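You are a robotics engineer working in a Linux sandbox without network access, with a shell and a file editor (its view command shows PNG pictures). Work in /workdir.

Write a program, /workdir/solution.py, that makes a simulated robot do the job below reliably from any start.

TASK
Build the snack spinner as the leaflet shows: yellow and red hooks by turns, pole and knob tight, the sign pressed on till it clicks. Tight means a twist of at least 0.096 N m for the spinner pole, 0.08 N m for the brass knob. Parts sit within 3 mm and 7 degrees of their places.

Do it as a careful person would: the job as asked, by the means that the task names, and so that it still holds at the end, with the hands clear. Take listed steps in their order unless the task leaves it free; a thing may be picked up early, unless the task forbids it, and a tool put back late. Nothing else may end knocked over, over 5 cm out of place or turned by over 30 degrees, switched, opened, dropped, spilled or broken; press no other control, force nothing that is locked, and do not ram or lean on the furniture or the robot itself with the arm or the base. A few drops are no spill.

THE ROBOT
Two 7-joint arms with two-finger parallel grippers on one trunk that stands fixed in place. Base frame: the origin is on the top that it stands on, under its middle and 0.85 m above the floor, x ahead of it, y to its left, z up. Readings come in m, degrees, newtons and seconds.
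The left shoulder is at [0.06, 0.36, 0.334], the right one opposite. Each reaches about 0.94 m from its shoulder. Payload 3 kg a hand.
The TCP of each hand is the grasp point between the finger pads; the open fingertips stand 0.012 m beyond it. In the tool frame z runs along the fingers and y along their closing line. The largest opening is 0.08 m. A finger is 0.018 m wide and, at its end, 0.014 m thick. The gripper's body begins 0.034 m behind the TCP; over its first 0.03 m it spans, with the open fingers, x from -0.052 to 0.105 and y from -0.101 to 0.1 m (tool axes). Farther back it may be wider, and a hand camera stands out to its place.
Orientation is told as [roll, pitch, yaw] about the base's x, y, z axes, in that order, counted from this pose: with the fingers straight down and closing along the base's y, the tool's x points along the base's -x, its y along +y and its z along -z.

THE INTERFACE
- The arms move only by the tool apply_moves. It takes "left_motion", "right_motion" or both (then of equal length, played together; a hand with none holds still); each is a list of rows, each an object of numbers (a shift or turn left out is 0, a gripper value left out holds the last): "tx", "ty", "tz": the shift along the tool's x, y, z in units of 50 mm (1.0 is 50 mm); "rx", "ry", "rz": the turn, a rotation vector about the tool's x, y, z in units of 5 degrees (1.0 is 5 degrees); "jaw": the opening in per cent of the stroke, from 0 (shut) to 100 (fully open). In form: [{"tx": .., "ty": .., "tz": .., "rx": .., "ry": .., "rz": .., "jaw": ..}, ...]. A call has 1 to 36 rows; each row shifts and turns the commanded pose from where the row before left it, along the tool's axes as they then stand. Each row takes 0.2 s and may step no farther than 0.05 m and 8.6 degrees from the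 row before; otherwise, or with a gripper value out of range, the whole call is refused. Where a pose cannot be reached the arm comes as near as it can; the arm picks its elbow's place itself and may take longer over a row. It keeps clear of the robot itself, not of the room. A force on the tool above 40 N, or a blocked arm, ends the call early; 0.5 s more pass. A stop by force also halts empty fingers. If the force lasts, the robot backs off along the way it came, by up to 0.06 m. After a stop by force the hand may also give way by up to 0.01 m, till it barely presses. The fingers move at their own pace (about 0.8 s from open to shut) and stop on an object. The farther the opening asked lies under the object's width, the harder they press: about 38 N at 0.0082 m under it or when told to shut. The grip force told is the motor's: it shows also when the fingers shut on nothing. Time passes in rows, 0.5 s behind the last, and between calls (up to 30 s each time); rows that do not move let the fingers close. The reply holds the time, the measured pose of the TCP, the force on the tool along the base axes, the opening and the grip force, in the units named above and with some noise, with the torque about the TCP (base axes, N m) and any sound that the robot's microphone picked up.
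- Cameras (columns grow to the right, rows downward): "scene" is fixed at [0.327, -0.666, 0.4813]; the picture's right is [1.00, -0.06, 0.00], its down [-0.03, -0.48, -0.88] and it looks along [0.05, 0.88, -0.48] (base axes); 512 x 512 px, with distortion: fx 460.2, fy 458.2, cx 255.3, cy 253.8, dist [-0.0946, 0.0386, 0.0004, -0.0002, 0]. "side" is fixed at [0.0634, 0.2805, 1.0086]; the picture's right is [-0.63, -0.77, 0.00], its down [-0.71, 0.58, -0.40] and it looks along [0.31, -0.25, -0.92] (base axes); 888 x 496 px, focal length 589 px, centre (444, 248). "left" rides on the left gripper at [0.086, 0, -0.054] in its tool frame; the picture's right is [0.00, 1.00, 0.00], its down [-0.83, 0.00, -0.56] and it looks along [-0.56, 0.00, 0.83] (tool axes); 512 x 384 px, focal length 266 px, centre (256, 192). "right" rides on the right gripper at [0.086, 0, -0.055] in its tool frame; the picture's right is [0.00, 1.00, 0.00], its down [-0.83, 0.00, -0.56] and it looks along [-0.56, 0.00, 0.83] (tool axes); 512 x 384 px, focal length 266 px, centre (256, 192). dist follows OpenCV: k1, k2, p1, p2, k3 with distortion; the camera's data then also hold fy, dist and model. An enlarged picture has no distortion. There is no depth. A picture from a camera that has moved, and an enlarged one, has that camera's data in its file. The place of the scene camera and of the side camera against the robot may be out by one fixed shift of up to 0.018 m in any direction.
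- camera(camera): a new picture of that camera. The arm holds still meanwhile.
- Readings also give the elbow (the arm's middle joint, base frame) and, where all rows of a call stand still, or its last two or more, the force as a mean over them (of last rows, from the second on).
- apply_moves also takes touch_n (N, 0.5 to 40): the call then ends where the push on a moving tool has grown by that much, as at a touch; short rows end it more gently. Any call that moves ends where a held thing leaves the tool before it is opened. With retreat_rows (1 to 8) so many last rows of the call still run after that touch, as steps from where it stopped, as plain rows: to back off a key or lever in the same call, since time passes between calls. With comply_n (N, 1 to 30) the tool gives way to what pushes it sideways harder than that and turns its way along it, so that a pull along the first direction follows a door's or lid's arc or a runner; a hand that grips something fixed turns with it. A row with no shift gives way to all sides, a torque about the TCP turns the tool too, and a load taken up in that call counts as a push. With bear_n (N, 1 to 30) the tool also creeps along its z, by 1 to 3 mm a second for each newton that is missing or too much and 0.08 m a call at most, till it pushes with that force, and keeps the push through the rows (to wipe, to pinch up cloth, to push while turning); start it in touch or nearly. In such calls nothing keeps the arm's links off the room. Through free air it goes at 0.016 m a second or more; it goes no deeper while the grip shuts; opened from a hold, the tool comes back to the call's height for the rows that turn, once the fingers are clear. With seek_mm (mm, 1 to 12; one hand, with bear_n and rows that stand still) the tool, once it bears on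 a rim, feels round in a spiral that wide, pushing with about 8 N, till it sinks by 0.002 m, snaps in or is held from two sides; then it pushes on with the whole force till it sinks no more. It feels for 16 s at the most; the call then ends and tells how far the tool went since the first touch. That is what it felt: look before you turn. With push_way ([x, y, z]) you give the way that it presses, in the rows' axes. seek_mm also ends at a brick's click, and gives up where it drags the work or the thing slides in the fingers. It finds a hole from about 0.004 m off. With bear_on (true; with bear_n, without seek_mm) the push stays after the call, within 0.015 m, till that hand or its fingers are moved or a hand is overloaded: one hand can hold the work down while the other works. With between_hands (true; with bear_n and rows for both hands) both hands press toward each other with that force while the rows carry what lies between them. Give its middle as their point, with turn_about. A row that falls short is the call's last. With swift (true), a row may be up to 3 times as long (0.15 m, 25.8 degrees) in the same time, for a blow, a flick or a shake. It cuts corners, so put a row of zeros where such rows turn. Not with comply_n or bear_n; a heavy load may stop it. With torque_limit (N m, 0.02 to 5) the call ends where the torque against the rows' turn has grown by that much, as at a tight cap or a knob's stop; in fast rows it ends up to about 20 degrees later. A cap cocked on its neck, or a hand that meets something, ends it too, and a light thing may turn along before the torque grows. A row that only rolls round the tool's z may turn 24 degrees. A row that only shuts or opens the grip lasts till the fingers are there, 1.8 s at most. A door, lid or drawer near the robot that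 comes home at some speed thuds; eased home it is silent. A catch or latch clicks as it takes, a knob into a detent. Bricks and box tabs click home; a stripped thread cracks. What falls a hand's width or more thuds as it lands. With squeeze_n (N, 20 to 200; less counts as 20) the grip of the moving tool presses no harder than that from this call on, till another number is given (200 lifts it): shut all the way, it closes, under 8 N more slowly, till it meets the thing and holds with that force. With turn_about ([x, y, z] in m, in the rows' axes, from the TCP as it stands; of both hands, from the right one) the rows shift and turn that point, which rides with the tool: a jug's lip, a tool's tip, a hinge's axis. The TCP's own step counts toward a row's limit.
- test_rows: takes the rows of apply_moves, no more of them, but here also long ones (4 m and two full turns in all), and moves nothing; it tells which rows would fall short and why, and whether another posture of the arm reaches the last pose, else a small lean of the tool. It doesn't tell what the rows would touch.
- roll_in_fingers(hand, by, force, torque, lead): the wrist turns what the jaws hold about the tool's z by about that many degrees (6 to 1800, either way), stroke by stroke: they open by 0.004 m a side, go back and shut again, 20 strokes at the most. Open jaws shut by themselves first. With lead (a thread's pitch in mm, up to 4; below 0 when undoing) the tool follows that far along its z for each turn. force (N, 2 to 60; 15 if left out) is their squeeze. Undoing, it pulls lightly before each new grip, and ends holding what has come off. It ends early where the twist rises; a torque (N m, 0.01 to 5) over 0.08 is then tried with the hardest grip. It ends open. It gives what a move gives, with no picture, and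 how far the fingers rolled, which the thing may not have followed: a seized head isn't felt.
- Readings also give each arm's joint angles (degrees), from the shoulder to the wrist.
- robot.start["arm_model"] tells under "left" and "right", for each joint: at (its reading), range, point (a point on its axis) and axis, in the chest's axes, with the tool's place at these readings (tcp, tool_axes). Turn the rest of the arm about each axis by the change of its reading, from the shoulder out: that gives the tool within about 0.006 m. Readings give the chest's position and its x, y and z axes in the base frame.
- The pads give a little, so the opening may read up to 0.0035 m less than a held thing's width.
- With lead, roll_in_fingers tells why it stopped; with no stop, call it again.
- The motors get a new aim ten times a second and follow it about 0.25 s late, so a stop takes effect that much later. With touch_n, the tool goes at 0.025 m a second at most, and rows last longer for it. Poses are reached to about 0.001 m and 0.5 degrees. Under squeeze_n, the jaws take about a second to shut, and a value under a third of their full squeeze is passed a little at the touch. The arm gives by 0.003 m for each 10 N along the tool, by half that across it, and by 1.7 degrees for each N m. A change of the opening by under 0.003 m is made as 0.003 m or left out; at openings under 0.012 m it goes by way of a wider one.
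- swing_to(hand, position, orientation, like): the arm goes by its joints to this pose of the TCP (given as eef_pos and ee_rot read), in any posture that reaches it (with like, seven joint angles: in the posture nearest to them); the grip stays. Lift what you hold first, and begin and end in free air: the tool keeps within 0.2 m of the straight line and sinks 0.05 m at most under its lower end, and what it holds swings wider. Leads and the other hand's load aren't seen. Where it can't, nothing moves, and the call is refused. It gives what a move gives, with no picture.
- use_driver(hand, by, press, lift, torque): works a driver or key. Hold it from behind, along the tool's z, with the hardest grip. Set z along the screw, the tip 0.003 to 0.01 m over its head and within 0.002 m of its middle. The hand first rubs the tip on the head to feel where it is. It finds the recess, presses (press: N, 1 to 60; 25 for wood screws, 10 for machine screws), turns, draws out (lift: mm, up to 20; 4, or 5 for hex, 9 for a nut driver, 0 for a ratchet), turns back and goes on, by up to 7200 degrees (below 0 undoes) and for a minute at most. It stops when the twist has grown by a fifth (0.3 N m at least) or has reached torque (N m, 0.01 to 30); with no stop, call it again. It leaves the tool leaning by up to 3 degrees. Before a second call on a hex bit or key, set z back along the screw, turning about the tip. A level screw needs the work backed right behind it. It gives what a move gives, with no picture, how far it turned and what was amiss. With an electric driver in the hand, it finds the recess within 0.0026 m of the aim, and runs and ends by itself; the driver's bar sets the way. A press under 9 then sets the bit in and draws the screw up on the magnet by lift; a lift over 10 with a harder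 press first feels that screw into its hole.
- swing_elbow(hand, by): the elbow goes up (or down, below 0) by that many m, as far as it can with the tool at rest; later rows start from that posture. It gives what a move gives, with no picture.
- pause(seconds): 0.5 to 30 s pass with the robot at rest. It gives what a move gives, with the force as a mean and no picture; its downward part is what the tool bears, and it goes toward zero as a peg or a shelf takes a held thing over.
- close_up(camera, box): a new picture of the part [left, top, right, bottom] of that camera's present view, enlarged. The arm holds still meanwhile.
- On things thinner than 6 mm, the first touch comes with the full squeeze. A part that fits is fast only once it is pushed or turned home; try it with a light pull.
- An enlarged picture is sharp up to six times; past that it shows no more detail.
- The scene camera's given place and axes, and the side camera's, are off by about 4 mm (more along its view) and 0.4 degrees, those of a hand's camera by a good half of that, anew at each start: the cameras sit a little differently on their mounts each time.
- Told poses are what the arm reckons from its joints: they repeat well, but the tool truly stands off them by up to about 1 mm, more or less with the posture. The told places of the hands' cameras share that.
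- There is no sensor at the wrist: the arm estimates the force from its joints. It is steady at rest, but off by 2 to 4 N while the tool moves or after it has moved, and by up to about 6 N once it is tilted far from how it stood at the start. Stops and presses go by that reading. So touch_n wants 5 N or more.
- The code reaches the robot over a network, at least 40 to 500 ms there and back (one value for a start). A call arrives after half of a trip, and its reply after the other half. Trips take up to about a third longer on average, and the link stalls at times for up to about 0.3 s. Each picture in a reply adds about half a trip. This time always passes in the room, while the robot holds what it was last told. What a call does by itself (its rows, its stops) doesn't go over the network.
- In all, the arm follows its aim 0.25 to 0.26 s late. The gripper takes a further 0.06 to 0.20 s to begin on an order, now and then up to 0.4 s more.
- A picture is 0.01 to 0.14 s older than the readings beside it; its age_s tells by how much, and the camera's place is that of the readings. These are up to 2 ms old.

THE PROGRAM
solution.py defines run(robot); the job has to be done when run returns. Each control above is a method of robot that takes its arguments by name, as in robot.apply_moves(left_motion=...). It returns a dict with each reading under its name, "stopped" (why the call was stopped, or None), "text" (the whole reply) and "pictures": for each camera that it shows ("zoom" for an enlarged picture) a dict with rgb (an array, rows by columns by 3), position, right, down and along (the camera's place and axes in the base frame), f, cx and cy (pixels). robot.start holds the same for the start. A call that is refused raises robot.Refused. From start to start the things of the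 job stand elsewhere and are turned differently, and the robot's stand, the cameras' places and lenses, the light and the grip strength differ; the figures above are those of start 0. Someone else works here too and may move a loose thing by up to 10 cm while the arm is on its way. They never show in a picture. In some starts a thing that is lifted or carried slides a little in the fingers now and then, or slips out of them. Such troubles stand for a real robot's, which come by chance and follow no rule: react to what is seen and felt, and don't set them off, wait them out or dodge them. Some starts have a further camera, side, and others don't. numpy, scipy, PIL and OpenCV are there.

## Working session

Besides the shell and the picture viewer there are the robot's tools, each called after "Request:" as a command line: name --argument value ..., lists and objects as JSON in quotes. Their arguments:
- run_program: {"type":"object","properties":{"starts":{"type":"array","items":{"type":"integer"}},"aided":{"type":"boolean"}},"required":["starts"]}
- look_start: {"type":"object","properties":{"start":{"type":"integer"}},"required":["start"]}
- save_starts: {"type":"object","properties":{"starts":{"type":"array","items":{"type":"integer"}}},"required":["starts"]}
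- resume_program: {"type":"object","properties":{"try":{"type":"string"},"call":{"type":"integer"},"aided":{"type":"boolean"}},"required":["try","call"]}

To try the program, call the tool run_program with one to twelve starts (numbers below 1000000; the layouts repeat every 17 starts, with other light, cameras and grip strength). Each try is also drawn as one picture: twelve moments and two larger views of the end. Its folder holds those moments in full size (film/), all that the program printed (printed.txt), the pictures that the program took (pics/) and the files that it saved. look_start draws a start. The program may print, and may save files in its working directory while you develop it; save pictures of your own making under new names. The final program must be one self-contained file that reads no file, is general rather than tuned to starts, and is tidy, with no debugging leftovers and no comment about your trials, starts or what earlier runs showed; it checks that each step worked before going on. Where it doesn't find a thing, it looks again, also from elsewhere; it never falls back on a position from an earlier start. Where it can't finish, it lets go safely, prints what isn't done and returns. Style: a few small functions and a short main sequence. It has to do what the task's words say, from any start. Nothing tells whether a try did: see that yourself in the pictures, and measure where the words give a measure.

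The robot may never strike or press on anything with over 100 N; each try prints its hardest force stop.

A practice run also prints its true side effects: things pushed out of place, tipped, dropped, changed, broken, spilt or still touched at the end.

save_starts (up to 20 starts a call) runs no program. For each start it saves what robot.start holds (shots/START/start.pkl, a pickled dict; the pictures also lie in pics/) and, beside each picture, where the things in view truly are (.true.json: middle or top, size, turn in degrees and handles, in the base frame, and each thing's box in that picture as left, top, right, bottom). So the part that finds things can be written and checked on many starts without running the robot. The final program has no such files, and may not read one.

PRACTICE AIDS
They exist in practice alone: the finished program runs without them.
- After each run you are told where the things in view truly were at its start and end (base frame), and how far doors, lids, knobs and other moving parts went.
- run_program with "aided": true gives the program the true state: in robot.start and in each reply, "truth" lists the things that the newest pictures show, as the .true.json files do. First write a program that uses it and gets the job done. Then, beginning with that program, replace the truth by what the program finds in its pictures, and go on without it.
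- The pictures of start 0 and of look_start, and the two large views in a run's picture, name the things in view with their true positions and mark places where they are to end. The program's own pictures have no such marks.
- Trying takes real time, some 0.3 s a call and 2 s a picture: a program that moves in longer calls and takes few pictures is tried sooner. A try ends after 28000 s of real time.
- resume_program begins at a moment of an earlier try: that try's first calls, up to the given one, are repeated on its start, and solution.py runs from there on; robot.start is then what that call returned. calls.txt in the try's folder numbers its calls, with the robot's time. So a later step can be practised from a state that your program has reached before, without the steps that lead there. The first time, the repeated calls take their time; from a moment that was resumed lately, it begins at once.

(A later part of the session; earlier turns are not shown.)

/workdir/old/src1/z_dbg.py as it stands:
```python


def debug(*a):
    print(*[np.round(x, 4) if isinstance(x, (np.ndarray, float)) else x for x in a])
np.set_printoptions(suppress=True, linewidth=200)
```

```bash
cd /workdir && cat src/c_view.py src/d_parts.py
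```

```text
# ---------------------------------------------------------------- pictures

def told_eye(picture):
    eye = shift(*picture["position"])
    eye[:3, :3] = Rotation.from_matrix(np.transpose([picture[k] for k in ("right", "down", "along")])).as_matrix()
    return eye


class View:
    """A picture with the camera that took it."""

    def __init__(self, picture, eye, screens):
        self.picture, self.rgb = picture, picture["rgb"]
        self.eye, self.screens, self.blurred = eye, screens, {}
        self.f, self.centre = picture["f"], np.array([picture["cx"], picture["cy"]]) - 0.5
        self.size = np.array(self.rgb.shape[1::-1])

    def project(self, points):
        p = (points - self.eye[:3, 3]) @ self.eye[:3, :3]
        return self.centre + self.f * p[..., :2] / np.maximum(p[..., 2:], 1e-4)

    def trace(self, T, edges):
        """Where the edges of a part at that pose lie in the picture, and their normals there."""
        pixels = self.project(carry(T, edges[:, :3]))
        along = unit(self.project(carry(T, edges[:, :3] + 1e-4 * edges[:, 3:])) - pixels)
        return pixels, along[..., ::-1] * [1, -1]

    def rays(self, pixels):
        flat = (np.asarray(pixels, float) - self.centre) / self.f
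        return unit(np.concatenate([flat, np.ones(flat.shape[:-1] + (1,))], -1)) @ self.eye[:3, :3].T

    def at_height(self, pixels, z):
        rays = self.rays(pixels)
        return self.eye[:3, 3] + rays * (z - self.eye[2, 3]) / np.minimum(rays[..., 2:], -1e-3)

    def sample(self, pixels, blur):
        if blur not in self.blurred:
            self.blurred[blur] = cv2.GaussianBlur(np.sqrt(self.rgb.astype(np.float32) + 8) * 16, (0, 0), blur)
        pixels = pixels.astype(np.float32)
        return cv2.remap(self.blurred[blur], pixels[..., 0], pixels[..., 1], cv2.INTER_LINEAR, borderMode=cv2.BORDER_REPLICATE)

    def coloured(self, hues, saturation=0.3):
        """The pixels with a hue in that range, once the colour cast is taken out."""
        rgb = cv2.GaussianBlur(self.rgb.astype(np.float32), (0, 0), 1) + 4
        hsv = cv2.cvtColor(rgb / np.median(rgb / rgb.mean(-1, keepdims=True), (0, 1)), cv2.COLOR_RGB2HSV)
        return ((hsv[..., 0] - hues[0]) % 360 < hues[1] - hues[0]) & (hsv[..., 1] > saturation)

    def shows(self, points, border=4):
        pixels = self.project(points)
        return ((pixels > border) & (pixels < self.size - border)).all(-1)


def passage(points, eye, solid, growth):
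    """Where the ways from the points to the eye enter and leave a solid, as shares of their length."""
    at, half, is_round = solid
    half = half + growth
    p = (points - at[:3, 3]) @ at[:3, :3]
    d = (eye - points) @ at[:3, :3] + 1e-12
    low, high = np.sort([(-half - p) / d, (half - p) / d], 0)
    enter, leave = np.maximum(low.max(1), 0), np.minimum(high.min(1), 1)
    if is_round:
        a, b = (d[:, :2] ** 2).sum(1), (p[:, :2] * d[:, :2]).sum(1)
        root = np.sqrt(np.maximum(b * b - a * ((p[:, :2] ** 2).sum(1) - half[0] ** 2), 0))
        enter, leave = np.maximum(enter, (-b - root) / a), np.minimum(leave, (-b + root) / a)
    return enter, leave


def hidden(points, eye, solids):
    """Which points lie behind one of the solids, seen from the eye."""
    return np.any([np.less(*passage(points, eye, solid, -0.0001)) for solid in solids] + [np.zeros(len(points), bool)], 0)


def line(a, b, spacing):
    """Points along a straight edge, each followed by the edge's direction."""
    a, b = np.array(a, float), np.array(b, float)
    count = int(norm(b - a) / spacing)
    return np.c_[a + np.outer((np.arange(count) + 0.5) / max(count, 1), b - a), np.tile(unit(b - a), (count, 1))]


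def edges_of(solid, eye, spacing):
    """The rims, corners and outline of a solid."""
    at, half, is_round = solid
    if is_round:
        radius, _, height = half
        a = np.linspace(0, 2 * np.pi, int(2 * np.pi * radius / spacing) + 6, endpoint=False)
        edges = [np.c_[radius * np.cos(a), radius * np.sin(a), z + 0 * a, -np.sin(a), np.cos(a), 0 * a] for z in {-height, height}]
        x, y, _ = carry(inv(at), [eye])[0]
        for side in (-1, 1) if np.hypot(x, y) > radius else ():
            b = np.arctan2(y, x) + side * np.arccos(radius / np.hypot(x, y))
            edges.append(line(*[(radius * np.cos(b), radius * np.sin(b), z) for z in (-height, height)], spacing))
    else:
        corners = sorted(set(itertools.product(*zip(-half, half))))
        edges = [line(a, b, spacing) for a, b in itertools.combinations(corners, 2) if np.count_nonzero(np.subtract(a, b)) == 1]
    edges = np.concatenate(edges)
    return np.c_[carry(at, edges[:, :3]), edges[:, 3:] @ at[:3, :3].T]


class Shape:
    """A part: its solids, and the holes in them."""

    def __init__(self, solids, holes=()):
        self.solids, self.holes = list(solids), list(holes)
        corners = np.concatenate([carry(at, [half, -half]) for at, half, _ in self.solids or self.holes])
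        self.low, self.high = corners.min(0), corners.max(0)
        self.middle, self.radius = (self.low + self.high) / 2, (self.high - self.low).max() / 2
        self.points = np.concatenate([edges_of(solid, np.zeros(3), self.radius / 10)[:, :3] for solid in self.solids or self.holes])

    def extent(self, T):
        """The middle of the part at that pose, and a radius that takes it in with room to spare."""
        return carry(T, [self.middle])[0], self.radius + 0.012

    def moved(self, T):
        return Shape(placed(T, self.solids), placed(T, self.holes))

    def exposed(self, T, view, screens):
        """How well the view can show the part: 1 if all of it is in the picture and little of it behind the screens."""
        points = carry(T, self.points)
        return np.mean(view.shows(points)) * min(1, np.mean(~hidden(points, view.eye[:3, 3], view.screens + screens)) / 0.7)

    def outline(self, T, view, screens=()):
        """Points on the edges that the view shows, each followed by its edge's direction, in the part's frame."""
        eye = carry(inv(T), [view.eye[:3, 3]])[0]
        spacing = max(0.0003, 5 * norm(eye - self.middle) / view.f)
        edges = [edges_of(solid, eye, spacing) for solid in self.solids]
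        exits = [edge[:, :3] for edge in edges]
        for hole in self.holes:
            edges.append(edges_of(hole, eye, spacing))
            inside = edges[-1][:, :3]
            exits.append(inside + passage(inside, eye, hole, 0.00001)[1][:, None] * (eye - inside))
        edges, exits = np.concatenate(edges), np.concatenate(exits)
        covered = hidden(exits, eye, self.solids + placed(inv(T), view.screens + list(screens)))
        return edges[view.shows(carry(T, edges[:, :3])) & ~covered]


def rarity(normals):
    """Weights under which the short ends of a long part count as much as its sides."""
    return np.minimum(1, 25 / ((normals @ normals.T) ** 16).sum(1))


def find_edges(view, pixels, normals, reach):
    """For each pixel the offset along its normal to the likeliest edge, and how clear that edge is (0 to 1)."""
    steps = np.arange(-reach - 2, reach + 3) * 1.0
    along = normals[:, ::-1] * [1, -1]
    spots = pixels[:, None] + steps[:, None] * normals[:, None]
    profiles = [view.sample(spots + s * along[:, None], 0.9 if reach < 8 else 1.4) for s in (-2, 0, 2)]
    slope = norm(sum(profile[:, 2:] - profile[:, :-2] for profile in profiles), axis=-1) / 6
    askew = norm(profiles[2] - profiles[0], axis=-1)[:, 2:-2] / 4
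    left, middle, right = slope[:, :-2], slope[:, 1:-1], slope[:, 2:]
    clear = middle ** 2 / (middle ** 2 + (1.5 * askew) ** 2 + 2.5 ** 2) * (middle >= left) * (middle >= right)
    best = (clear * middle ** 0.25 * np.exp(-(steps[2:-2] / reach) ** 2)).argmax(1)
    pick = np.arange(len(best)), best
    offset = steps[2:-2][best] + 0.5 * (left - right)[pick] / np.minimum((left - 2 * middle + right)[pick], -1e-6)
    return offset, clear[pick]


def fit(shape, T, views, play, screens=(), prior=None):
    """Refine a part's pose until its edges lie on those in the views.

    play holds how far the part may be from its prior pose: along (m) and about (degrees) its own x, y and z.
    The result is the pose and the share of the edges that were found there.
    """
    prior = T if prior is None else prior
    weight = 1 / np.maximum(np.r_[play[:3], np.radians(play[3:])], 1e-7) ** 2
    quality = 0.0
    for reach in (8, 5, 3, 2, 2):
        slopes, gaps, clears, shares = [], [], [], []
        for view in views:
            edges = shape.outline(T, view, screens)
            if len(edges) == 0:
                continue
            pixels, normals = view.trace(T, edges)
            offset, clear = find_edges(view, pixels, normals, reach)
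            nudged = view.project(carry(T @ NUDGES, edges[:, :3]))
            slopes.append(((nudged - pixels) * normals).sum(-1).T / 1e-6)
            gaps.append(offset)
            clears.append(clear)
            shares.append(rarity(normals))
        if sum(map(len, gaps)) < 15:
            return T, 0.0
        slopes, gaps, clears, shares = map(np.concatenate, (slopes, gaps, clears, shares))
        away = inv(prior) @ T
        away, step = np.r_[away[:3, 3], rotvec_of(away)], np.zeros(6)
        for scale in reach * np.array([1, 0.6, 0.4, 0.3]):
            trust = 0.3 * shares * clears / (1 + ((gaps - slopes @ step) / scale) ** 2) ** 2
            step = np.linalg.solve(slopes.T * trust @ slopes + np.diag(weight), slopes.T * trust @ gaps - weight * away)
        T = T @ pose(step[:3], step[3:])
        quality = (clears * np.exp(-(gaps - slopes @ step) ** 2 / 3)) @ shares / (shares.sum() + 10)
    return T, quality


NUDGES = np.array([pose(v[:3], v[3:]) for v in np.eye(6) * 1e-6])


def grid(reach, step):
    """Shifts up to that far along x, y and z."""
    axes = [np.arange(-round(r / s), round(r / s) + 1) * s for r, s in np.broadcast(reach, step)]
    return np.array([shift(*p) for p in itertools.product(*axes)])


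def support(shape, T, views, poses, blur, screens=()):
    """For each of the poses, all near T, how much contrast there is along the part's edges."""
    score = np.zeros(len(poses))
    for view in views:
        edges = shape.outline(T, view, screens)
        if len(edges):
            shares = np.cumsum(rarity(view.trace(T, edges)[1]))
            pixels, normals = view.trace(poses, edges[np.unique(np.searchsorted(shares, np.linspace(0, shares[-1], 80)))])
            across, along = (norm(view.sample(pixels + blur * way, blur) - view.sample(pixels - blur * way, blur), axis=-1)
                             for way in (normals, normals[..., ::-1] * [1, -1]))
            score += (across ** 2 / (across ** 2 + (2 * along) ** 2 + 10 ** 2)).sum(1) / (pixels.shape[1] + 5)
    return score


def likeliest(poses, scores, count, marks, apart):
    """The best few of the poses, such that some of the marks lie that far apart between any two."""
    poses, best = poses[np.argsort(-scores)[:3000]], []
    while len(poses) and len(best) < count:
        best.append(poses[0])
        poses = poses[norm(carry(poses, marks) - carry(poses[0], marks), axis=-1).max(1) > apart]
    return best


def fits(shape, guesses, views, moves, play, screens=()):
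    """Fit the part from the first guess and from the likeliest of the poses that moves() gives round each guess."""
    poses = [moves(T) for T in guesses]
    scores = [support(shape, T, views, near, 4, screens) for T, near in zip(guesses, poses)]
    pixel = norm(views[0].eye[:3, 3] - carry(guesses[0], [shape.middle])) / views[0].f
    starts = likeliest(np.concatenate(poses), np.concatenate(scores), 6, [shape.low, shape.high], 12 * pixel)
    return [fit(shape, T, views, play, screens) for T in guesses[:1] + starts]


def best_fit(shape, guess, views, poses, play, screens=()):
    """The pose near the guess that fits best, and its quality."""
    def merit(found):
        away = inv(guess) @ found[0]
        return found[1] - 0.03 * np.log1p((np.r_[away[:3, 3], np.degrees(rotvec_of(away))] / play) ** 2).sum()

    return max(fits(shape, [guess], views, lambda _: poses, play, screens), key=merit)


# ---------------------------------------------------------------- the parts

FOOT = Shape([rod(84.8, 0, 8.5), rod(4, 22, 33.8), rod(3, 33.8, 36)])
DOME = [rod(84.8, 0, 10.5), rod(81.5, 0, 13.3), rod(73, 0, 15.3), rod(60, 0, 22)]  # the foot as the fingers meet it
POLE = Shape([rod(12.6, 0, 22.5), rod(8, 22.5, 145), rod(13.9, 145, 150), rod(5, 150, 182), rod(3, 182, 191.5)])
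RING = Shape([rod(13, 0.6, 7.4), rod(12.4, 0, 8)], [rod(5.5, 0, 8)])
HUB = Shape([rod(29, 0, 22)], [rod(5.45, 0, 22)] + [bar((15, 23), (-4, 4), (22, 22), turn(Z, a)) for a in range(0, 360, 60)])
KNOB = Shape([rod(12.6, 0, 28.8), rod(3.2, 28.8, 40.7)], [rod(3, 0, 0), rod(12.65, 13.6, 13.6)])
HOOK = Shape([bar((-3.6, 46), (-3.7, 3.7), (0, 15.7)), bar((-3.7, 3.7), (-3.7, 3.7), (-12.6, 0)), bar((-2.6, 2.6), (-2.6, 2.6), (-15, -14.5)),
              rod(1.6, 46, 94, shift(z=0.008) @ turn(Y, 90)), rod(1.6, 0, 14.1, shift(0.094, 0, 0.008) @ turn(Y, 45))])
SIGN = Shape([bar((-44, 44), (-2.95, 2.95), (14.5, 64)), rod(7.5, 0, 14.5)])
PEGS = [(30, -45), (90, 0), (0, 25), (-80, 35), (-80, -35)]
PART_BOARD = Shape([bar((-125, 125), (-75, 75), (0, 10))] + [rod(3.5, 10, 21, shift(x * MM, y * MM)) for x, y in PEGS])
HOOK_BOARD = Shape([bar((-30, 140), (-125, 125), (-21, 0))])
LEAFLET = Shape([bar((0, 0), (-210, 210), (0, 297), turn(Y, 28))])

RED, YELLOW, GREEN, TEAL = (-12, 12), (30, 55), (120, 155), (160, 195)
ALL_ROUND = np.arange(0, 360, 15)


def lying(level, yaws=(0,), tilt=0, axis=Y):
    """Ways to lie on the table: tilted about an axis, turned by the yaws, with the main solid's middle that many mm up."""
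    return [shift(z=level * MM) @ turn(Z, yaw) @ turn(axis, tilt) for yaw in yaws]


def grips(height, tilts, x=0.0):
    """Tool poses from above with the fingertips that many mm over the part's base, each with its cost."""
    return [(shift(x * MM, 0, height * MM + 0.008 * np.cos(a) + 0.009 * abs(np.sin(a))) @ DOWN @ turn(Y, tilt) @ shift(z=-0.004), abs(tilt) / 40)
            for tilt, a in zip(tilts, np.radians(tilts))]


class Part:
    """A thing on the table. Its frame has z up as it sits on the spinner, and its origin at its base."""

    def __init__(self, name, shape, rests, hues=None, width=0.0, holds=(), spins=(0,), depth=0.0):
        self.name, self.shape, self.hues = name, shape, hues
        self.mark = shape.solids[0][0][:3, 3]  # the middle of its main solid
        self.rests = [T @ shift(*-self.mark) for T in rests]  # the ways it may lie
        self.width, self.holds = width * MM, holds  # where the fingers take it
        self.spins = turn(Z, spins)  # the turns that leave it the same to the fingers
        self.depth = depth * MM  # how far it goes down from its first touch to its seat
        tilt = np.degrees(0.003 / shape.radius)
        self.play = np.array([0.005, 0.005, 0.005, tilt, tilt, tilt] if holds else [0.005, 0.005, 0.0005, 0.02, 0.02, tilt])
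        self.base, self.place = None, None  # what it sits on, if it moves with that, and its pose there

    @property
    def pose(self):
        if self.base is None:
            return self.place
        return None if self.base.pose is None else self.base.pose @ self.place

    @pose.setter
    def pose(self, T):
        self.place = T if self.base is None else inv(self.base.pose) @ T

    @property
    def solids(self):
        return [] if self.pose is None else placed(self.pose, self.shape.solids)
```

```bash
cd /workdir && cat src/d2_find.py src/z_dbg.py main.py mk.sh
```

```text
FINE, COARSE = range(0, 360, 4), range(0, 360, 45)
KNOB_HOLDS = [(shift(z=z) @ DOWN @ turn(Y, side * tilt) @ shift(z=-back), abs(tilt - 60) / 60 + 300 * (back - 0.006)) for side in (1, -1)
              for tilt, z, back in ((0, 0.012, 0.006), (45, 0.016, 0.006), (60, 0.016, 0.006), (75, 0.016, 0.006), (90, 0.016, 0.006), (90, 0.013, 0.009))]
HOOK_HOLDS = [(shift(0.017) @ turn(Z, side) @ hold, cost) for side in (0, 180) for hold, cost in grips(2.5, [0, 15, -15, 30, -30])]
HUB_RESTS = [T @ turn(Z, a) for T in lying(19) + lying(19, COARSE, 17) for a in (0, 15, 30, 45)]


class Cell:
    """The robot and what it knows of the things around it."""

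    def __init__(self, robot):
        self.robot, self.readings, self.sounds = robot, dict(robot.start), []
        self.arms = [Arm(self, "right"), Arm(self, "left")]
        self.leaflet = Part("leaflet", LEAFLET, lying(131, range(-21, 22, 3)))
        self.part_board = Part("part board", PART_BOARD, [])
        self.hook_board = Part("hook board", HOOK_BOARD, [])
        self.foot = Part("spinner foot", FOOT, lying(4.25))
        self.pole = Part("spinner pole", POLE, lying(19), None, 10, grips(153, [0]), ALL_ROUND, 9.5)
        self.ring = Part("bearing ring", RING, lying(9) + lying(10, COARSE, 30), None, 26, grips(1.5, [0, 15, -15, 30, 45]), ALL_ROUND, 42)
        self.hub = Part("hub", HUB, HUB_RESTS, GREEN, 58, grips(4, [0, 15, -15, 30]), ALL_ROUND, 34)
        self.knob = Part("brass knob", KNOB, lying(19, range(0, 360, 8), 90) + lying(20), YELLOW, 26, KNOB_HOLDS, ALL_ROUND, 4)
        self.sign = Part("sign", SIGN, lying(47, range(0, 180, 6)), TEAL, 6, grips(42, [0, 15, -15]), [0, 180], 11)
        self.hooks = [Part(f"{colour} hook", HOOK, lying(29, FINE), hues, 7.8, HOOK_HOLDS, [0], 15)
                      for colour, hues in (("yellow", YELLOW), ("red", RED)) for _ in range(3)]
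        self.parts = [self.foot, self.hub, self.sign, self.knob, *self.hooks, self.pole, self.ring, self.part_board, self.hook_board]
        self.room = []  # what stands round the work
        self.unseen = UNSEEN  # avoided until it has been looked at

    def is_held(self, part):
        return any(arm.held is part for arm in self.arms)

    def loose(self, parts):
        """Those of the parts that are neither on the spinner nor in a hand."""
        return [part for part in parts if part.base is not self.foot and not self.is_held(part)]

    def spinner(self, but=None):
        """The foot and all that is on it, as one part."""
        shapes = [FOOT] + [part.shape.moved(part.place) for part in self.parts if part.base is self.foot and part is not but]
        whole = Part("spinner", Shape([s for shape in shapes for s in shape.solids], [h for shape in shapes for h in shape.holes]), [])
        whole.pose = self.foot.pose
        return whole

    def screens(self, but=()):
        return [solid for part in self.parts if part not in but for solid in part.solids]

    def obstacles(self, but=()):
        dome = [] if self.foot.pose is None else placed(self.foot.pose, DOME)
        return LIMITS + self.unseen + self.room + dome + self.screens(but)


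# The table, the wall behind it, the height that the arms keep under, and the robot's mast with its foot.
LIMITS = [box((-1, 1), (-2, 2), (-1, 0)), box((0.68, 1), (-2, 2), (0, 2)), box((0.12, 1), (-2, 2), (0.9, 2)),
          box((-0.4, 0.02), (-0.03, 0.03), (0, 1)), box((-0.3, 0.05), (-0.05, 0.05), (0, 0.12))]
UNSEEN = [box((0.15, 1), (-1, 1), (0, 0.3)), box((0.19, 1), (0.52, 1), (0, 2))]  # the room over the table, and beside it


# ---------------------------------------------------------------- finding things

# Places for a hand's camera: x, y, z, the way that it faces and how far it looks up from straight down.
LOOKOUTS = [(0.3, -0.1, 0.48, 0, 8), (0.3, 0.3, 0.48, 0, 8), (0.2, 0.05, 0.58, 0, 30), (0.5, -0.1, 0.48, 180, 20),
            (0.35, 0.2, 0.48, -90, 20), (0.33, -0.3, 0.48, 90, 20), (0.2, 0.15, 0.58, 0, 30), (0.2, -0.15, 0.48, 0, 0)]


def scan(part, view, screens):
    """The likeliest poses of the part on the table, judged from a whole picture."""
    step = max(0.0025, part.shape.solids[0][1].max() / 18)
    spots = np.stack(np.meshgrid(np.arange(0.05, 0.66, step), np.arange(-0.45, 0.65, step), [0.025]), -1).reshape(-1, 3)
    spots = spots[view.shows(spots)]
    spots = spots[~hidden(spots, view.eye[:3, 3], view.screens + screens)] * [1, 1, 0]
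    tint, bare = view.coloured(part.hues) if part.hues else None, View(view.picture, view.eye, [])
    poses, scores = [np.zeros((0, 4, 4))], [[]]
    for rest in part.rests:
        likely = spots[view.shows(spots[:, None] + carry(rest, [part.shape.low, part.shape.high, part.mark])).all(1)]
        if part.hues:
            columns, rows = view.project(likely + carry(rest, [part.mark])).round().astype(int).T
            likely = likely[tint[rows, columns]]
        tiles = np.floor(likely / (40 * step)) @ (1, 100, 0)
        for tile in np.unique(tiles):
            poses.append(rest + np.pad(likely[tiles == tile, :, None], ((0, 0), (0, 1), (3, 0))))
            scores.append(support(part.shape, poses[-1].mean(0), [bare], poses[-1], 0.6 + 200 * step))
    return likeliest(np.concatenate(poses), np.concatenate(scores), 14, [part.mark], min(0.03, part.shape.radius))


def overlap(part, T, view):
    """How well the part at that pose covers a patch of its colour, from 0 to 1."""
    tint, eye = view.coloured(part.hues)[::3, ::3], view.eye[:3, 3]
    pixels = 3 * np.stack(np.indices(tint.shape)[::-1], -1).reshape(-1, 2)
    inside = hidden(eye + 2 * view.rays(pixels), eye, placed(T, part.shape.solids)).reshape(tint.shape)
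    near = cv2.dilate(inside.astype(np.uint8), np.ones((21, 21))) > 0
    return (tint & inside).sum() / (1 + (inside | tint & near).sum())


def recognise(part, guess, view, screens):
    """Try all the ways that the part may lie near the guess; give the best merit and its pose."""
    spot = shift(*carry(guess, [part.mark])[0, :2])
    step = 4 * norm(view.eye[:3, 3] - spot[:3, 3]) / view.f
    moves = grid((5 * step, 5 * step, 0), step)
    found = fits(part.shape, [guess] + [spot @ rest for rest in part.rests], [view], lambda T: moves @ T, part.play, screens)
    return max(((quality * part.shape.exposed(T, view, screens) ** 2 * (0.4 + overlap(part, T, view) if part.hues else 1), T)
                for T, quality in found), key=lambda f: f[0])


def look_for(cell, arm, view, wanted):
    """Zoom in on the likely places for these parts, which look alike, and give a pose to those that are found."""
    part, screens, found = wanted[0], cell.room + cell.screens(), []
    taken = [twin.pose for twin in cell.parts if twin.name == part.name and twin.pose is not None]

    def best(least):
        poses = np.array(taken + [T for merit, T in found if merit > least]).reshape(-1, 4, 4)
        merits = np.array([9] * len(taken) + [merit for merit, _ in found if merit > least])
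        return likeliest(poses, merits, len(taken + wanted), [part.mark], 0.015)[len(taken):]

    for guess in scan(part, view, cell.room):
        zoom = arm.picture(*part.shape.extent(guess))
        found.append(recognise(part, guess, zoom, screens))
        if found[-1][0] > 0.3: keep("%s %.2f" % (part.name, found[-1][0]), [zoom], part.shape, found[-1][1])
        if len(best(0.5)) == len(wanted):
            break
    debug("  look", part.name, np.array([m for m, _ in found]), *[np.r_[carry(T, [part.shape.middle])[0] * 1000, angle_between(T[:3, 2], np.eye(3)[2])].round() for T in best(0.35)])
    for twin, T in zip(wanted, best(0.35)):
        twin.pose = T


def survey(cell, parts, lookouts=LOOKOUTS):
    """Look over the table from one place after the other until these parts are found; give the arm that looked last."""
    for part in parts:
        part.base = part.place = None
    for x, y, z, yaw, pitch in lookouts:
        arm = cell.arms[y > 0.1]
        arm.other.park()
        if not arm.held:
            arm.jaws(0)
        try:
            arm.go([[shift(x, y, z) @ turn(Z, yaw) @ DOWN @ turn(Y, -pitch) @ turn(Z, 90) @ inv(CAMERA)]])
        except Trouble:
            continue
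        view = arm.picture()
        for _, twins in itertools.groupby([part for part in parts if part.pose is None], lambda part: part.name):
            look_for(cell, arm, view, list(twins))
        if all(part.pose is not None for part in parts):
            return arm
    raise Trouble("not found: " + ", ".join(part.name for part in parts if part.pose is None))


def bottles_in(view):
    """The space taken by the green bottles on the right, as a list of solids."""
    count, labels, stats, _ = cv2.connectedComponentsWithStats(view.coloured((70, 170), 0.15).astype(np.uint8))
    glass = np.isin(labels, [k for k in range(1, count) if stats[k, cv2.CC_STAT_AREA] > 0.012 * labels.size])
    y = view.at_height(np.argwhere(glass)[:, ::-1], 0)[:, Y]
    return [box((0.2, 1), (-1, np.percentile(y[y < -0.1], 99.9)), (0, 0.28))] if (y < -0.1).any() else []


def find_parts(cell):
    """Find the loose parts, and by the sign on its peg their board."""
    parts = cell.loose([cell.hub, cell.sign, cell.knob, cell.pole, cell.ring])
    if parts:
        survey(cell, parts)
    if cell.sign in parts and cell.sign.pose[Z, Z] > 0.98:
        boards = shift(*cell.sign.pose[:2, 3]) @ turn(Z, heading(cell.sign.pose[:3, X]) + np.array([90, -90])) @ shift(PEGS[1][X] * -MM)
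        near = cell.pole if cell.part_board.pose is None else cell.part_board
        cell.part_board.pose = min(boards, key=lambda T: norm((T - near.pose)[:2, 3]))


def find_hooks(cell):
    """Find the loose hooks, and by them their board."""
    hooks = cell.loose(cell.hooks)
    if hooks:
        survey(cell, hooks, LOOKOUTS[1:] + LOOKOUTS[:1])
        x, y, _ = np.median([hook.pose[:3, 3] for hook in hooks], 0)
        cell.hook_board.pose = shift(x, y, 0.021) @ turn(Z, heading(sum(hook.pose[:3, X] for hook in hooks)))
    for hook in hooks:
        hook.base, hook.pose = cell.hook_board, hook.pose


def look_round(cell):
    """Set up the cameras, then find the parts and what stands round them."""
    for arm in cell.arms:
        arm.move(shift(*np.minimum(0, (0.5, 0.36, 9) - arm.tool[:3, 3])) @ arm.tool)
        if not arm.calibrate():
            arm.park()
            if not arm.calibrate():
                raise Trouble(f"the {arm.name} camera does not show its fingers")
    arm = survey(cell, [cell.leaflet], LOOKOUTS[2:] + LOOKOUTS[:2])
    cell.room = bottles_in(arm.picture()) + [box((-0.003, 0.2), (-0.215, 0.215), (0, 0.3), cell.leaflet.pose @ turn(Y, 28))]
    survey(cell, [cell.foot])
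    find_parts(cell)
    find_hooks(cell)
    cell.room.append(box((0.19, 1), (cell.hook_board.pose[Y, 3] + 0.118, 1), (0, 2)))  # the rack beside the table
    cell.unseen = []
    debug("room", [(at[:3, 3] + half * [0, s, 0]).round(3) for (at, half, _), s in zip(cell.room, (1, 0, -1))])


import pickle
LOG = []
def debug(*a):
    with open('log.txt', 'a') as f: _print(*[np.round(x, 2) if isinstance(x, (np.ndarray, float)) else x for x in a], file=f)
_print = print
def print(*a, **k):
    _print(*a, **k); debug('!!', *a)
np.set_printoptions(suppress=True, linewidth=200)
def keep(tag, views, shape, T):
    for v in views:
        im = v.rgb[:, :, ::-1].copy()
        p = shape.outline(T, v)[:, :3]
        for u in v.project(carry(T, p)): cv2.circle(im, tuple(int(x * 16) for x in u), 12, (255, 0, 255), -1, cv2.LINE_AA, 4)
        cv2.putText(im, '%d %s' % (len(LOG), tag), (3, 14), 0, 0.5, (0, 255, 255), 1)
        cv2.imwrite('k%03d.jpg' % len(LOG), im); LOG.append(0)
def say(A,tag):
    r=A.cell.readings; t=r['text']
    debug('  '+tag,'t=%.0f'%r['time_s'],(A.tool[:3,3]*1000).round(1),'F',A.read('ft_force').round(1),'w',A.read('width')*1000,'g',A.read('grip_force'),'|',str(r['stopped'])[:70],'|',' '.join(l for l in t.split('\n') if not l.startswith(('left_','right_','time_s','chest','right joints','left joints','stopped in row')))[:200])
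def truths(c,cam='scene'):
    return {t['name']:t for t in c.robot.camera(camera=cam).get('truth',[])}

class Counted:
    def __init__(s, robot, n=0): s.__dict__.update(r=robot, n=n)
    def __getattr__(s, k):
        v = getattr(s.r, k)
        if k in ('start', 'Refused'): return v
        def f(*a, **kw):
            out = v(*a, **kw); s.__dict__['n'] += 1
            return out
        return f
def save_state(c, step):
    ps = c.parts + [c.leaflet]
    st = dict(step=step, n=c.robot.n, readings=c.readings, poses=[(p.base and ps.index(p.base), p.place) for p in ps],
              arms=[{k: (ps.index(v) if isinstance(v, Part) else v) for k, v in a.__dict__.items() if k not in ('cell', 'robot')} for a in c.arms],
              extra={k: v for k, v in c.__dict__.items() if k not in ('robot', 'readings', 'arms', 'parts', 'hooks') and not isinstance(v, Part)})
    pickle.dump(st, open('ck%d.pkl' % step, 'wb')); debug('== checkpoint', step, 'call', c.robot.n, 't', c.readings['time_s'])
def load_state(robot, path):
    st = pickle.load(open(path, 'rb'))
    class S: start = dict(st['readings'], pictures=dict(left=None, right=None))
    c = Cell(S); c.robot = Counted(robot, st['n']); ps = c.parts + [c.leaflet]
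    for p, (b, T) in zip(ps, st['poses']): p.base, p.place = None if b is None else ps[b], T
    for a, d in zip(c.arms, st['arms']):
        a.__dict__.update(d); a.robot = c.robot; a.held = None if a.held is None else ps[a.held]
    c.__dict__.update(st['extra'])
    return c, st['step']


def run(robot):
    if RESUME:
        cell, first = load_state(robot, RESUME)
    else:
        cell, first = Cell(Counted(robot)), 0
        look_round(cell)
    try:
        for k, step in enumerate(plan(cell)):
            if first <= k < LAST:
                save_state(cell, k)
                persist(cell, *step)
        save_state(cell, min(k + 1, LAST))
        print("DONE")
    except Trouble as trouble:
        print("FAILED", trouble)
    withdraw(cell)
# usage: sh mk.sh [checkpoint|-] [last step] [extra files]
cd /workdir; R=${1:--}; L=${2:-99}; [ $# -gt 1 ] && shift 2 || shift $#
cat src/a_geom.py src/b_arm.py src/c_view.py src/d_parts.py src/d2_find.py src/e_job.py src/z_dbg.py main.py "$@" > solution.py
if [ "$R" = - ]; then echo "RESUME, LAST = None, $L" >> solution.py; else echo "RESUME, LAST = '/workdir/$R', $L" >> solution.py; fi
python3 -m pyflakes solution.py 2>/dev/null
```

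```bash
cd /workdir && cat src/e_job.py
```

```text
# ---------------------------------------------------------------- handling

GIVE = 0.0003  # how far the arm gives for each newton
OPEN_BY = 0.014  # how much wider than a part the fingers open
FEEL_ROUND = sorted(grid((0.0026, 0.0013, 0), 0.0013)[:, :2, 3], key=lambda p: norm(p * [1, 2.1]))  # along and across the camera's view
STROKE = turn(Z, [-30, -60, -90, -120])
STANDING = (0.003, 0.003, 0.0005, 0.4, 0.4, 5)  # the play of a part that stands level on something


def above(T, height):
    return shift(z=height) @ T


def differ(a, b, distance, degrees):
    change = inv(a) @ b
    return norm(change[:3, 3]) > distance or np.degrees(norm(rotvec_of(change))) > degrees


def locate(part, views, guesses, screens, reach, yaws=(0,)):
    """Find the part anew near one of the guesses, each a pose with its play. A level stand is preferred."""
    found = [(*best_fit(part.shape, T, views, (grid(reach, 0.001)[:, None] @ T @ turn(Z, yaws)).reshape(-1, 4, 4), play, screens), play)
             for T, play in guesses]
    T, quality, _ = max(found, key=lambda f: f[1] + 0.07 * (f[2] is STANDING))
    D = inv(part.pose) @ T; debug("  locate", part.name, np.array([f[1] for f in found]), T[:3, 3] * 1000, D[:3, 3] * 1000, np.degrees(rotvec_of(D)).round(1)); keep("%s %.2f" % (part.name, quality), views, part.shape, T)
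    if quality < 0.27:
        part.base = part.place = None
        raise Trouble(f"the {part.name} is not where it was")
    part.pose = T


def locate_spinner(cell, views, but=None, yaw=30):
    spinner = cell.spinner(but)
    if not cell.hub.base or but is cell.hub:
        yaw = 0.001
    try:
        locate(spinner, views, [(spinner.pose, (0.003, 0.003, 0.0007, 0.1, 0.1, yaw))], but.solids if but else [], (0.008, 0.008, 0), np.arange(-yaw, yaw, 3))
    finally:
        cell.foot.pose = spinner.pose


def levelled(part):
    return shift(*carry(part.pose, [part.mark])[0]) @ turn(Z, heading(part.pose[:3, X])) @ shift(*-part.mark)


def rested(cell, part, T, eye=(0.3, 0.1, 9)):
    """That pose of the part, drawn along the line of sight until it just stands on the table or a board."""
    points = carry(T, [point for point in part.shape.points if point[Z] > -0.0001])  # without a hook's peg
    ground = np.zeros(len(points))
    for at, half, _ in (board.solids[0] for board in (cell.part_board, cell.hook_board)):
        ground[(abs(carry(inv(at), points)) < half - 0.004)[:, :2].all(1)] = at[Z, 3] + half[Z]
    sunk, sight = (ground - points[:, Z]).max(), eye - T[:3, 3]
    return shift(*sight / sight[Z] * sunk) @ T if sunk > -0.006 else T


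def likely_pose(cell, part):
    """The part's pose, with a slight tilt and a small error of height taken out."""
    return rested(cell, part, levelled(part) if part.pose[Z, Z] > 0.98 else part.pose)


def look_closely(cell, part, views, reach):
    """Find the part anew, standing level or as it was thought to lie."""
    guesses = [] if part.base else [(part.pose, part.play)]
    if part.pose[Z, Z] > 0.7:
        guesses.append((rested(cell, part, levelled(part)), STANDING))
    locate(part, views, guesses, cell.screens([part]), (reach, reach, 0), np.arange(-10, 11) if len(part.spins) < 3 else (0,))
    part.pose = rested(cell, part, part.pose, views[-1].eye[:3, 3])


def fingers_round(part):
    return finger_balls(part.width) + finger_balls(part.width + OPEN_BY)


def least_cost(options):
    return options[0][0] if options else 99


def grip_options(cell, part, holds, seats=(), then=()):
    """Ways to take the part, make these moves with it and set it on one of the seats, as (cost, arm, hold, posture)."""
    def seat_cost(arm, hold):
        ways = [[above(cell.foot.pose @ seat @ hold, height) for height in (part.depth + 0.04, 0)] for seat in seats]
        return least_cost(arm.choose(ways, None, fingers_round(part), cell.obstacles(cell.hooks + [part]), True, 1)) if ways else 0

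    moving = [part] + [hook for hook in cell.hooks if len(then) and part in cell.hooks and hook.base is part.base]
    at, solids, options = likely_pose(cell, part), cell.obstacles(moving), []
    for arm in [arm for arm in cell.arms if not arm.held]:
        holds_costs = [(hold, cost + seat_cost(arm, hold)) for hold, cost in holds]
        tries = [(spin @ hold, cost) for hold, cost in holds_costs for spin in part.spins]
        ways = [[above(at @ hold, 0.05), at @ hold] + [at @ T @ hold for T in then] for hold, _ in tries]
        costs = [cost + 6 * abs(way[1][Z, Y]) + 0.5 * (arm.name == "left") for way, (_, cost) in zip(ways, tries)]
        options += [(cost, arm, tries[i][0], q) for cost, i, q in arm.choose(ways, costs, fingers_round(part), solids, True)]
    return sorted(options, key=lambda option: option[0])


def hover(cell, part, *plan):
    """Bring a hand over the part, in the best way for what is planned with it."""
    for cost, arm, hold, q in grip_options(cell, part, *plan)[:6]:
        arm.other.park()
        arm.jaws(part.width + OPEN_BY)
        if arm.swing(q):
            debug("grip", part.name, arm.name, cost, "tilt", angle_between((part.pose @ hold)[:3, 2], -np.eye(3)[2]), q.round(), "t", cell.readings["time_s"])
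            return arm, hold
    raise Trouble(f"no hand can take the {part.name}")


def reach_for(cell, part, holds, seats=(), then=()):
    """Put the open fingers of a hand round the part."""
    for _ in range(3):
        planned = part.pose = likely_pose(cell, part)
        arm, hold = hover(cell, part, holds, seats, then)
        middle, radius = part.shape.extent(planned)
        views = [arm.picture(middle, max(radius, 0.05))]
        look_closely(cell, part, views, 0.01)
        if not differ(planned, part.pose, 0.005, 6):
            break
    arm.settle(above(part.pose @ hold, 0.025))
    look_closely(cell, part, views + [arm.picture((part.pose @ hold @ (0, 0, 0.008, 1))[:3], part.width / 2 + 0.022)], 0.002)
    if arm.feel(part.pose @ hold) > 0.002:
        raise Trouble(f"something is in the way at the {part.name}")
    return arm, hold


def take(cell, part, seats):
    """Pick the part up."""
    arm, hold = reach_for(cell, part, part.holds, seats)
    width = arm.jaws(0); say(arm, "shut")
    if abs(width - part.width) > 0.003:
        arm.jaws(part.width + OPEN_BY)
        raise Trouble(f"the fingers missed the {part.name}")
    arm.held, arm.grip, arm.source = part, inv(hold), part.pose
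    part.base = part.place = None
    arm.move(above(arm.tool, 0.02), 0.005)
    arm.move(above(arm.tool, 0.03))
    return arm


def measure_grip(arm):
    """Find how the held part really lies in the fingers."""
    T, shape = arm.tool @ arm.grip, arm.held.shape.moved(arm.grip)
    views = [arm.picture(*arm.held.shape.extent(T), with_load=False), arm.picture(T[:3, 3], 0.025, with_load=False)]
    pitches = np.arange(-12, 12, np.degrees(0.0006 / shape.radius))
    slides = (grid((0.007, 0, 0.009), 0.001)[:, None] @ turn(Y, pitches)).reshape(-1, 4, 4)
    firm = fit(shape, arm.tool, views, (0.0003, 0.0003, 0.0005, 0.5, 0.8, 1))
    slid = best_fit(shape, arm.tool, views, arm.tool @ slides, (0.002, 0.0003, 0.003, 0.5, 3, 1))
    tool, quality = slid if slid[1] > firm[1] + 0.1 else firm
    D = inv(arm.tool) @ tool; debug("  held", arm.held.name, quality, "%.2f/%.2f" % (firm[1], slid[1]), D[:3, 3] * 1000, np.degrees(rotvec_of(D)).round(1)); keep("held %.2f" % quality, views, shape, tool)
    if quality < 0.2:
        raise Trouble(f"the {arm.held.name} does not show between the fingers")
    arm.grip = inv(arm.tool) @ tool @ arm.grip


def way_down(cell, arm, seat):
    """Places over the seat for the held part: two from which the camera sees past it, then straight down."""
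    part, spinner = arm.held, cell.spinner()
    clear = spinner.shape.high[Z] - seat[Z, 3] - part.shape.low[Z] + 0.012
    across = np.cross(arm.grip[Y, :3], (0, 0, 1))

    def seen(aside):
        edges = spinner.shape.outline(spinner.pose, arm.view_from(spinner.pose @ seat @ aside @ inv(arm.grip)))
        return np.exp(-norm(edges[:, :3] - above(seat, part.depth)[:3, 3], axis=1) / 0.03).sum()

    lookouts = [max((shift(*across * s) @ shift(z=z) for s in np.arange(-0.075, 0.08, 0.025)), key=seen) for z in (clear + 0.03, clear)]
    return lookouts + [shift(z=clear), shift(z=part.depth + 0.008)]


def lower(arm, seat):
    """Steer the held part down until it meets something; tell whether it has gone into the seat."""
    free, depth, log = arm.push, arm.held.depth, []
    while True:
        x, y, height = (arm.tool @ arm.grip - seat)[:3, 3]; log.append((x * 1000, y * 1000, height * 1000, arm.push - free))
        if arm.push - free > 7 or height < -0.005:
            break
        steer = -0.8 * (height > depth - 0.001)
        arm.move(shift(steer * x, steer * y, -0.003 if 0.004 < height < depth - 0.004 else -0.0015) @ arm.tool)
    debug("   ", " ".join("%.1f,%.1f,%.1f(%.0f)" % tuple(e) for e in log[4::3] + log[-2:]))
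    arm.move(above(arm.tool, (arm.push - free) * GIVE)); say(arm, "down")
    return height < max(0.55 * depth, depth - 0.01)


def bring(cell, part, seats, then=()):
    """Set the part on one of the seats, which are given in the foot's frame. The fingers stay shut on it."""
    def tool(T):
        return cell.foot.pose @ T @ inv(arm.grip)

    arm = next((arm for arm in cell.arms if arm.held is part), None) or take(cell, part, seats)
    stops, views = way_down(cell, arm, seats[0]), []
    seat = seats[arm.go([[tool(seat @ T) for T in [*stops, np.eye(4), *then]] for seat in seats], fingers=fingers_round(part))]
    debug("  at", arm.joints.round(), stops[0][:3, 3] * 1000, stops[1][:3, 3] * 1000, "t", cell.readings["time_s"])
    for k, T in enumerate(stops):
        if k in (0, 3):
            measure_grip(arm)
        arm.move(tool(seat @ T))
        views.append(arm.picture(above(cell.foot.pose @ seat, part.depth)[:3, 3], 0.04))
        if k in (1, 3):
            locate_spinner(cell, views)
    across = arm.tool[:3, Y] * [1, 1, 0]
    for a, b in FEEL_ROUND:
        if lower(arm, shift(*a * np.cross(across, (0, 0, 1)) + b * across) @ cell.foot.pose @ seat):
            arm.held, part.base, part.place = None, cell.foot, seat
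            return arm
        arm.move(above(arm.tool, 0.005))
        measure_grip(arm)
    raise Trouble(f"the {part.name} does not go on to the spinner")


def let_go(arm):
    arm.held = None
    arm.jaws(min(arm.read("width"), 0.06) + OPEN_BY)
    arm.move(above(arm.tool, 0.05), 0.015)


def check_seat(cell, arm, part):
    """Look whether the part sits where it should."""
    seat, (middle, radius) = part.place, part.shape.extent(part.pose)
    views = [arm.picture(middle, radius + 0.02), arm.picture(part.pose[:3, 3], 0.035)]
    locate_spinner(cell, views, part)
    locate(part, views, [(part.pose, (0.001, 0.001, 0.01, 0.7, 0.7, 5))], cell.screens([part]), (0.001, 0.001, part.depth))
    away, sight = (part.pose - cell.foot.pose @ seat)[:3, 3], unit((part.pose - views[0].eye)[:3, 3])
    if norm(np.cross(away, sight)) > 0.002 and max(norm(away[:2]), away[Z]) > 0.003:
        raise Trouble(f"the {part.name} is not seated")
    part.place[:3, 3] = seat[:3, 3]


def screw(arm, part, hold, lead, strokes, squeeze, twist):
    """Run the part down by that many strokes, then go on ever more firmly until the fingers slip on it with that twist."""
    start, twists = shift(*(part.pose @ hold)[:3, 3]) @ turn(Z, heading(-arm.tool[:3, X])) @ DOWN, []
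    for extra in range(1 - strokes, 15):
        arm.settle(start)
        arm.jaws(0, squeeze + 5 * max(0, extra))
        arm.roll(120, lead)
        loaded = arm.read("torque")[Z]
        arm.jaws(part.width + 0.008)
        twists.append(loaded - arm.read("torque")[Z])
        if extra >= 2 and min(twists[-3:]) > 0.04 and np.mean(twists[-3:]) > twist:
            debug("  twists", np.array(twists), arm.cell.sounds)
            return let_go(arm)
        arm.roll(-120, lead)
    raise Trouble(f"the {part.name} does not get tight")


def guide(cell, hooks, moves):
    """Straddle one of the hooks with the fingers and lead it, with what it sits in, through these moves."""
    def then(hook):
        return inv(hook.pose) @ moves[[len(moves) // 2, -1]] @ hook.pose

    hook = min(hooks, key=lambda hook: least_cost(grip_options(cell, hook, hook.holds, then=then(hook))))
    place = hook.place
    arm, _ = reach_for(cell, hook, hook.holds, then=then(hook))
    arm.jaws(hook.width + 0.004)
    arm.follow(moves @ arm.tool); say(arm, "guided")
    hook.base.pose, hook.place = moves[-1] @ hook.base.pose, place
    let_go(arm)
    return arm


# ---------------------------------------------------------------- the steps

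def seats_at(height, yaws=ALL_ROUND):
    return list(turn(Z, yaws) @ shift(z=height * MM))


def fit_pole(cell, pole):
    """Set the pole on the foot's stud, start its thread before letting go, and screw it down."""
    if pole.base:
        arm, _ = reach_for(cell, pole, pole.holds, then=STROKE)
    else:
        arm = bring(cell, pole, seats_at(26.5), STROKE)
        arm.follow([pole.pose @ turn(Z, -a) @ shift(z=-a / 360 * 0.0015) @ inv(pole.pose) @ arm.tool for a in range(8, 121, 8)])
        arm.jaws(pole.width + 0.008)
        arm.roll(-120, 0.0015)
    screw(arm, pole, pole.holds[0][0], lead=0.0015, strokes=8, squeeze=60, twist=0.12)
    pole.place = shift(z=0.022)
    check_seat(cell, arm, pole)


def put_on(cell, part, seats):
    arm = bring(cell, part, seats)
    let_go(arm)
    check_seat(cell, arm, part)


def fit_knob(cell, knob):
    if not knob.base:
        let_go(bring(cell, knob, seats_at(209.5)))
    arm, hold = reach_for(cell, knob, grips(6, [0]), then=STROKE)
    screw(arm, knob, hold, lead=0.001, strokes=18, squeeze=20, twist=0.14)
    knob.place = shift(z=0.204)
    check_seat(cell, arm, knob)


def slide_board(cell, board):
    """Where the nearest hook is too close to the robot for a hand, slide its board a little away."""
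    hook, home, costs = min(cell.hooks, key=lambda hook: hook.pose[X, 3]), board.pose, {}
    for distance in (0, 0.01, 0.02, 0.03):
        board.pose = shift(distance) @ home
        costs[distance] = least_cost(grip_options(cell, hook, hook.holds)) + 40 * distance + 2 * (distance > 0)
    board.pose, distance = home, min(costs, key=costs.get); debug("slide", np.array(list(costs.values())))
    if distance:
        guide(cell, cell.hooks, np.array([shift(x) for x in np.linspace(0, distance + 0.008, 11)[1:]]))


def hole(cell, k):
    return cell.hub.place @ turn(Z, 60 * k) @ shift(0.019, 0, 0.022) @ turn(Y, 1.5)  # a hook droops a little


def free_holes(cell, hook):
    """The holes that keep the colours by turns."""
    hung = {round(heading(carry(inv(cell.hub.place), [h.place[:3, 3]])[0]) / 60) % 6: h for h in cell.hooks if h.base is cell.foot and h is not hook}
    return [k for k in range(6) if k not in hung and all((k - j) % 2 == (h.name != hook.name) for j, h in hung.items())]


def turn_hub(cell, hook):
    """Turn the hub until a hole for the hook is where a hand can put it in."""
    hung = [h for h in cell.hooks if h.base is cell.foot and h is not hook]
    costs = [least_cost(grip_options(cell, hook, hook.holds, [hole(cell, k / 2)])) for k in range(12)]
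    _, steps = min((costs[(2 * k + n) % 12] + 0.3 * abs(n) + 1.2 * (n != 0), n) for k in free_holes(cell, hook) for n in range(-6, 7) if hung or not n); debug("hub", np.array(costs), free_holes(cell, hook), steps)
    while steps:
        n = np.clip(steps, -2, 2)
        guide(cell, hung, cell.foot.pose @ turn(Z, np.linspace(0, 30 * n, 13)[1:]) @ inv(cell.foot.pose))
        steps -= n


def hang(cell, hook):
    if hook.pose is not None:
        turn_hub(cell, hook)
    put_on(cell, hook, [hole(cell, k) for k in free_holes(cell, hook)])


def press_sign(cell, sign):
    cell.sounds = []
    arm = bring(cell, sign, seats_at(233.5, heading(cell.hub.place[:3, X]) + np.arange(0, 360, 60)))
    for force in (10, 15, 20, 25, 30):
        if "snap" not in cell.sounds:
            arm.rows([{}] * 5, bear_n=force); say(arm, "bear %d" % force)
    let_go(arm)
    if "snap" not in cell.sounds:
        raise Trouble("the sign did not click")
    check_seat(cell, arm, sign)


def clear_hands(cell):
    for arm in cell.arms:
        if arm.tool[Z, 3] < 0.33:
            if arm.held:
                arm.move(above(arm.tool, 0.05), 0.015)
            else:
                let_go(arm)


def recover(cell):
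    """Get the hands clear and, if anything has been lost from sight, look round again."""
    clear_hands(cell)
    if any(part.place is None and not cell.is_held(part) for part in cell.parts):
        foot_lost = cell.foot.pose is None
        cell.unseen = UNSEEN[:1]
        if foot_lost:
            arm = survey(cell, [cell.foot])
            locate_spinner(cell, [arm.picture(above(cell.foot.pose, 0.12)[:3, 3], 0.14)], yaw=180)
        find_parts(cell)
        find_hooks(cell)
        cell.unseen = []


def put_back(cell, arm):
    """Set the held part down where it was taken."""
    place = arm.source @ inv(arm.grip)
    arm.go([[above(place, 0.05)]])
    arm.feel(above(place, -0.002))
    let_go(arm)


def withdraw(cell):
    """End with both hands empty and clear of the work."""
    clear_hands(cell)
    for arm in cell.arms:
        if arm.held:
            put_back(cell, arm)
        arm.park()


def persist(cell, step, part, *details):
    """Carry out a step, and try again where it goes wrong."""
    for attempt in range(5):
        try:
            if attempt:
                recover(cell)
            return step(cell, part, *details)
        except Trouble as trouble:
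            print(f"{part.name}: {trouble}")
    raise Trouble(f"gave up at the {part.name}")


def plan(cell):
    return [(fit_pole, cell.pole), (put_on, cell.ring, seats_at(172)), (put_on, cell.hub, seats_at(180)), (fit_knob, cell.knob),
            (slide_board, cell.hook_board), (lambda cell, _: find_hooks(cell), cell.hook_board), *[(hang, hook) for hook in cell.hooks], (press_sign, cell.sign)]
```

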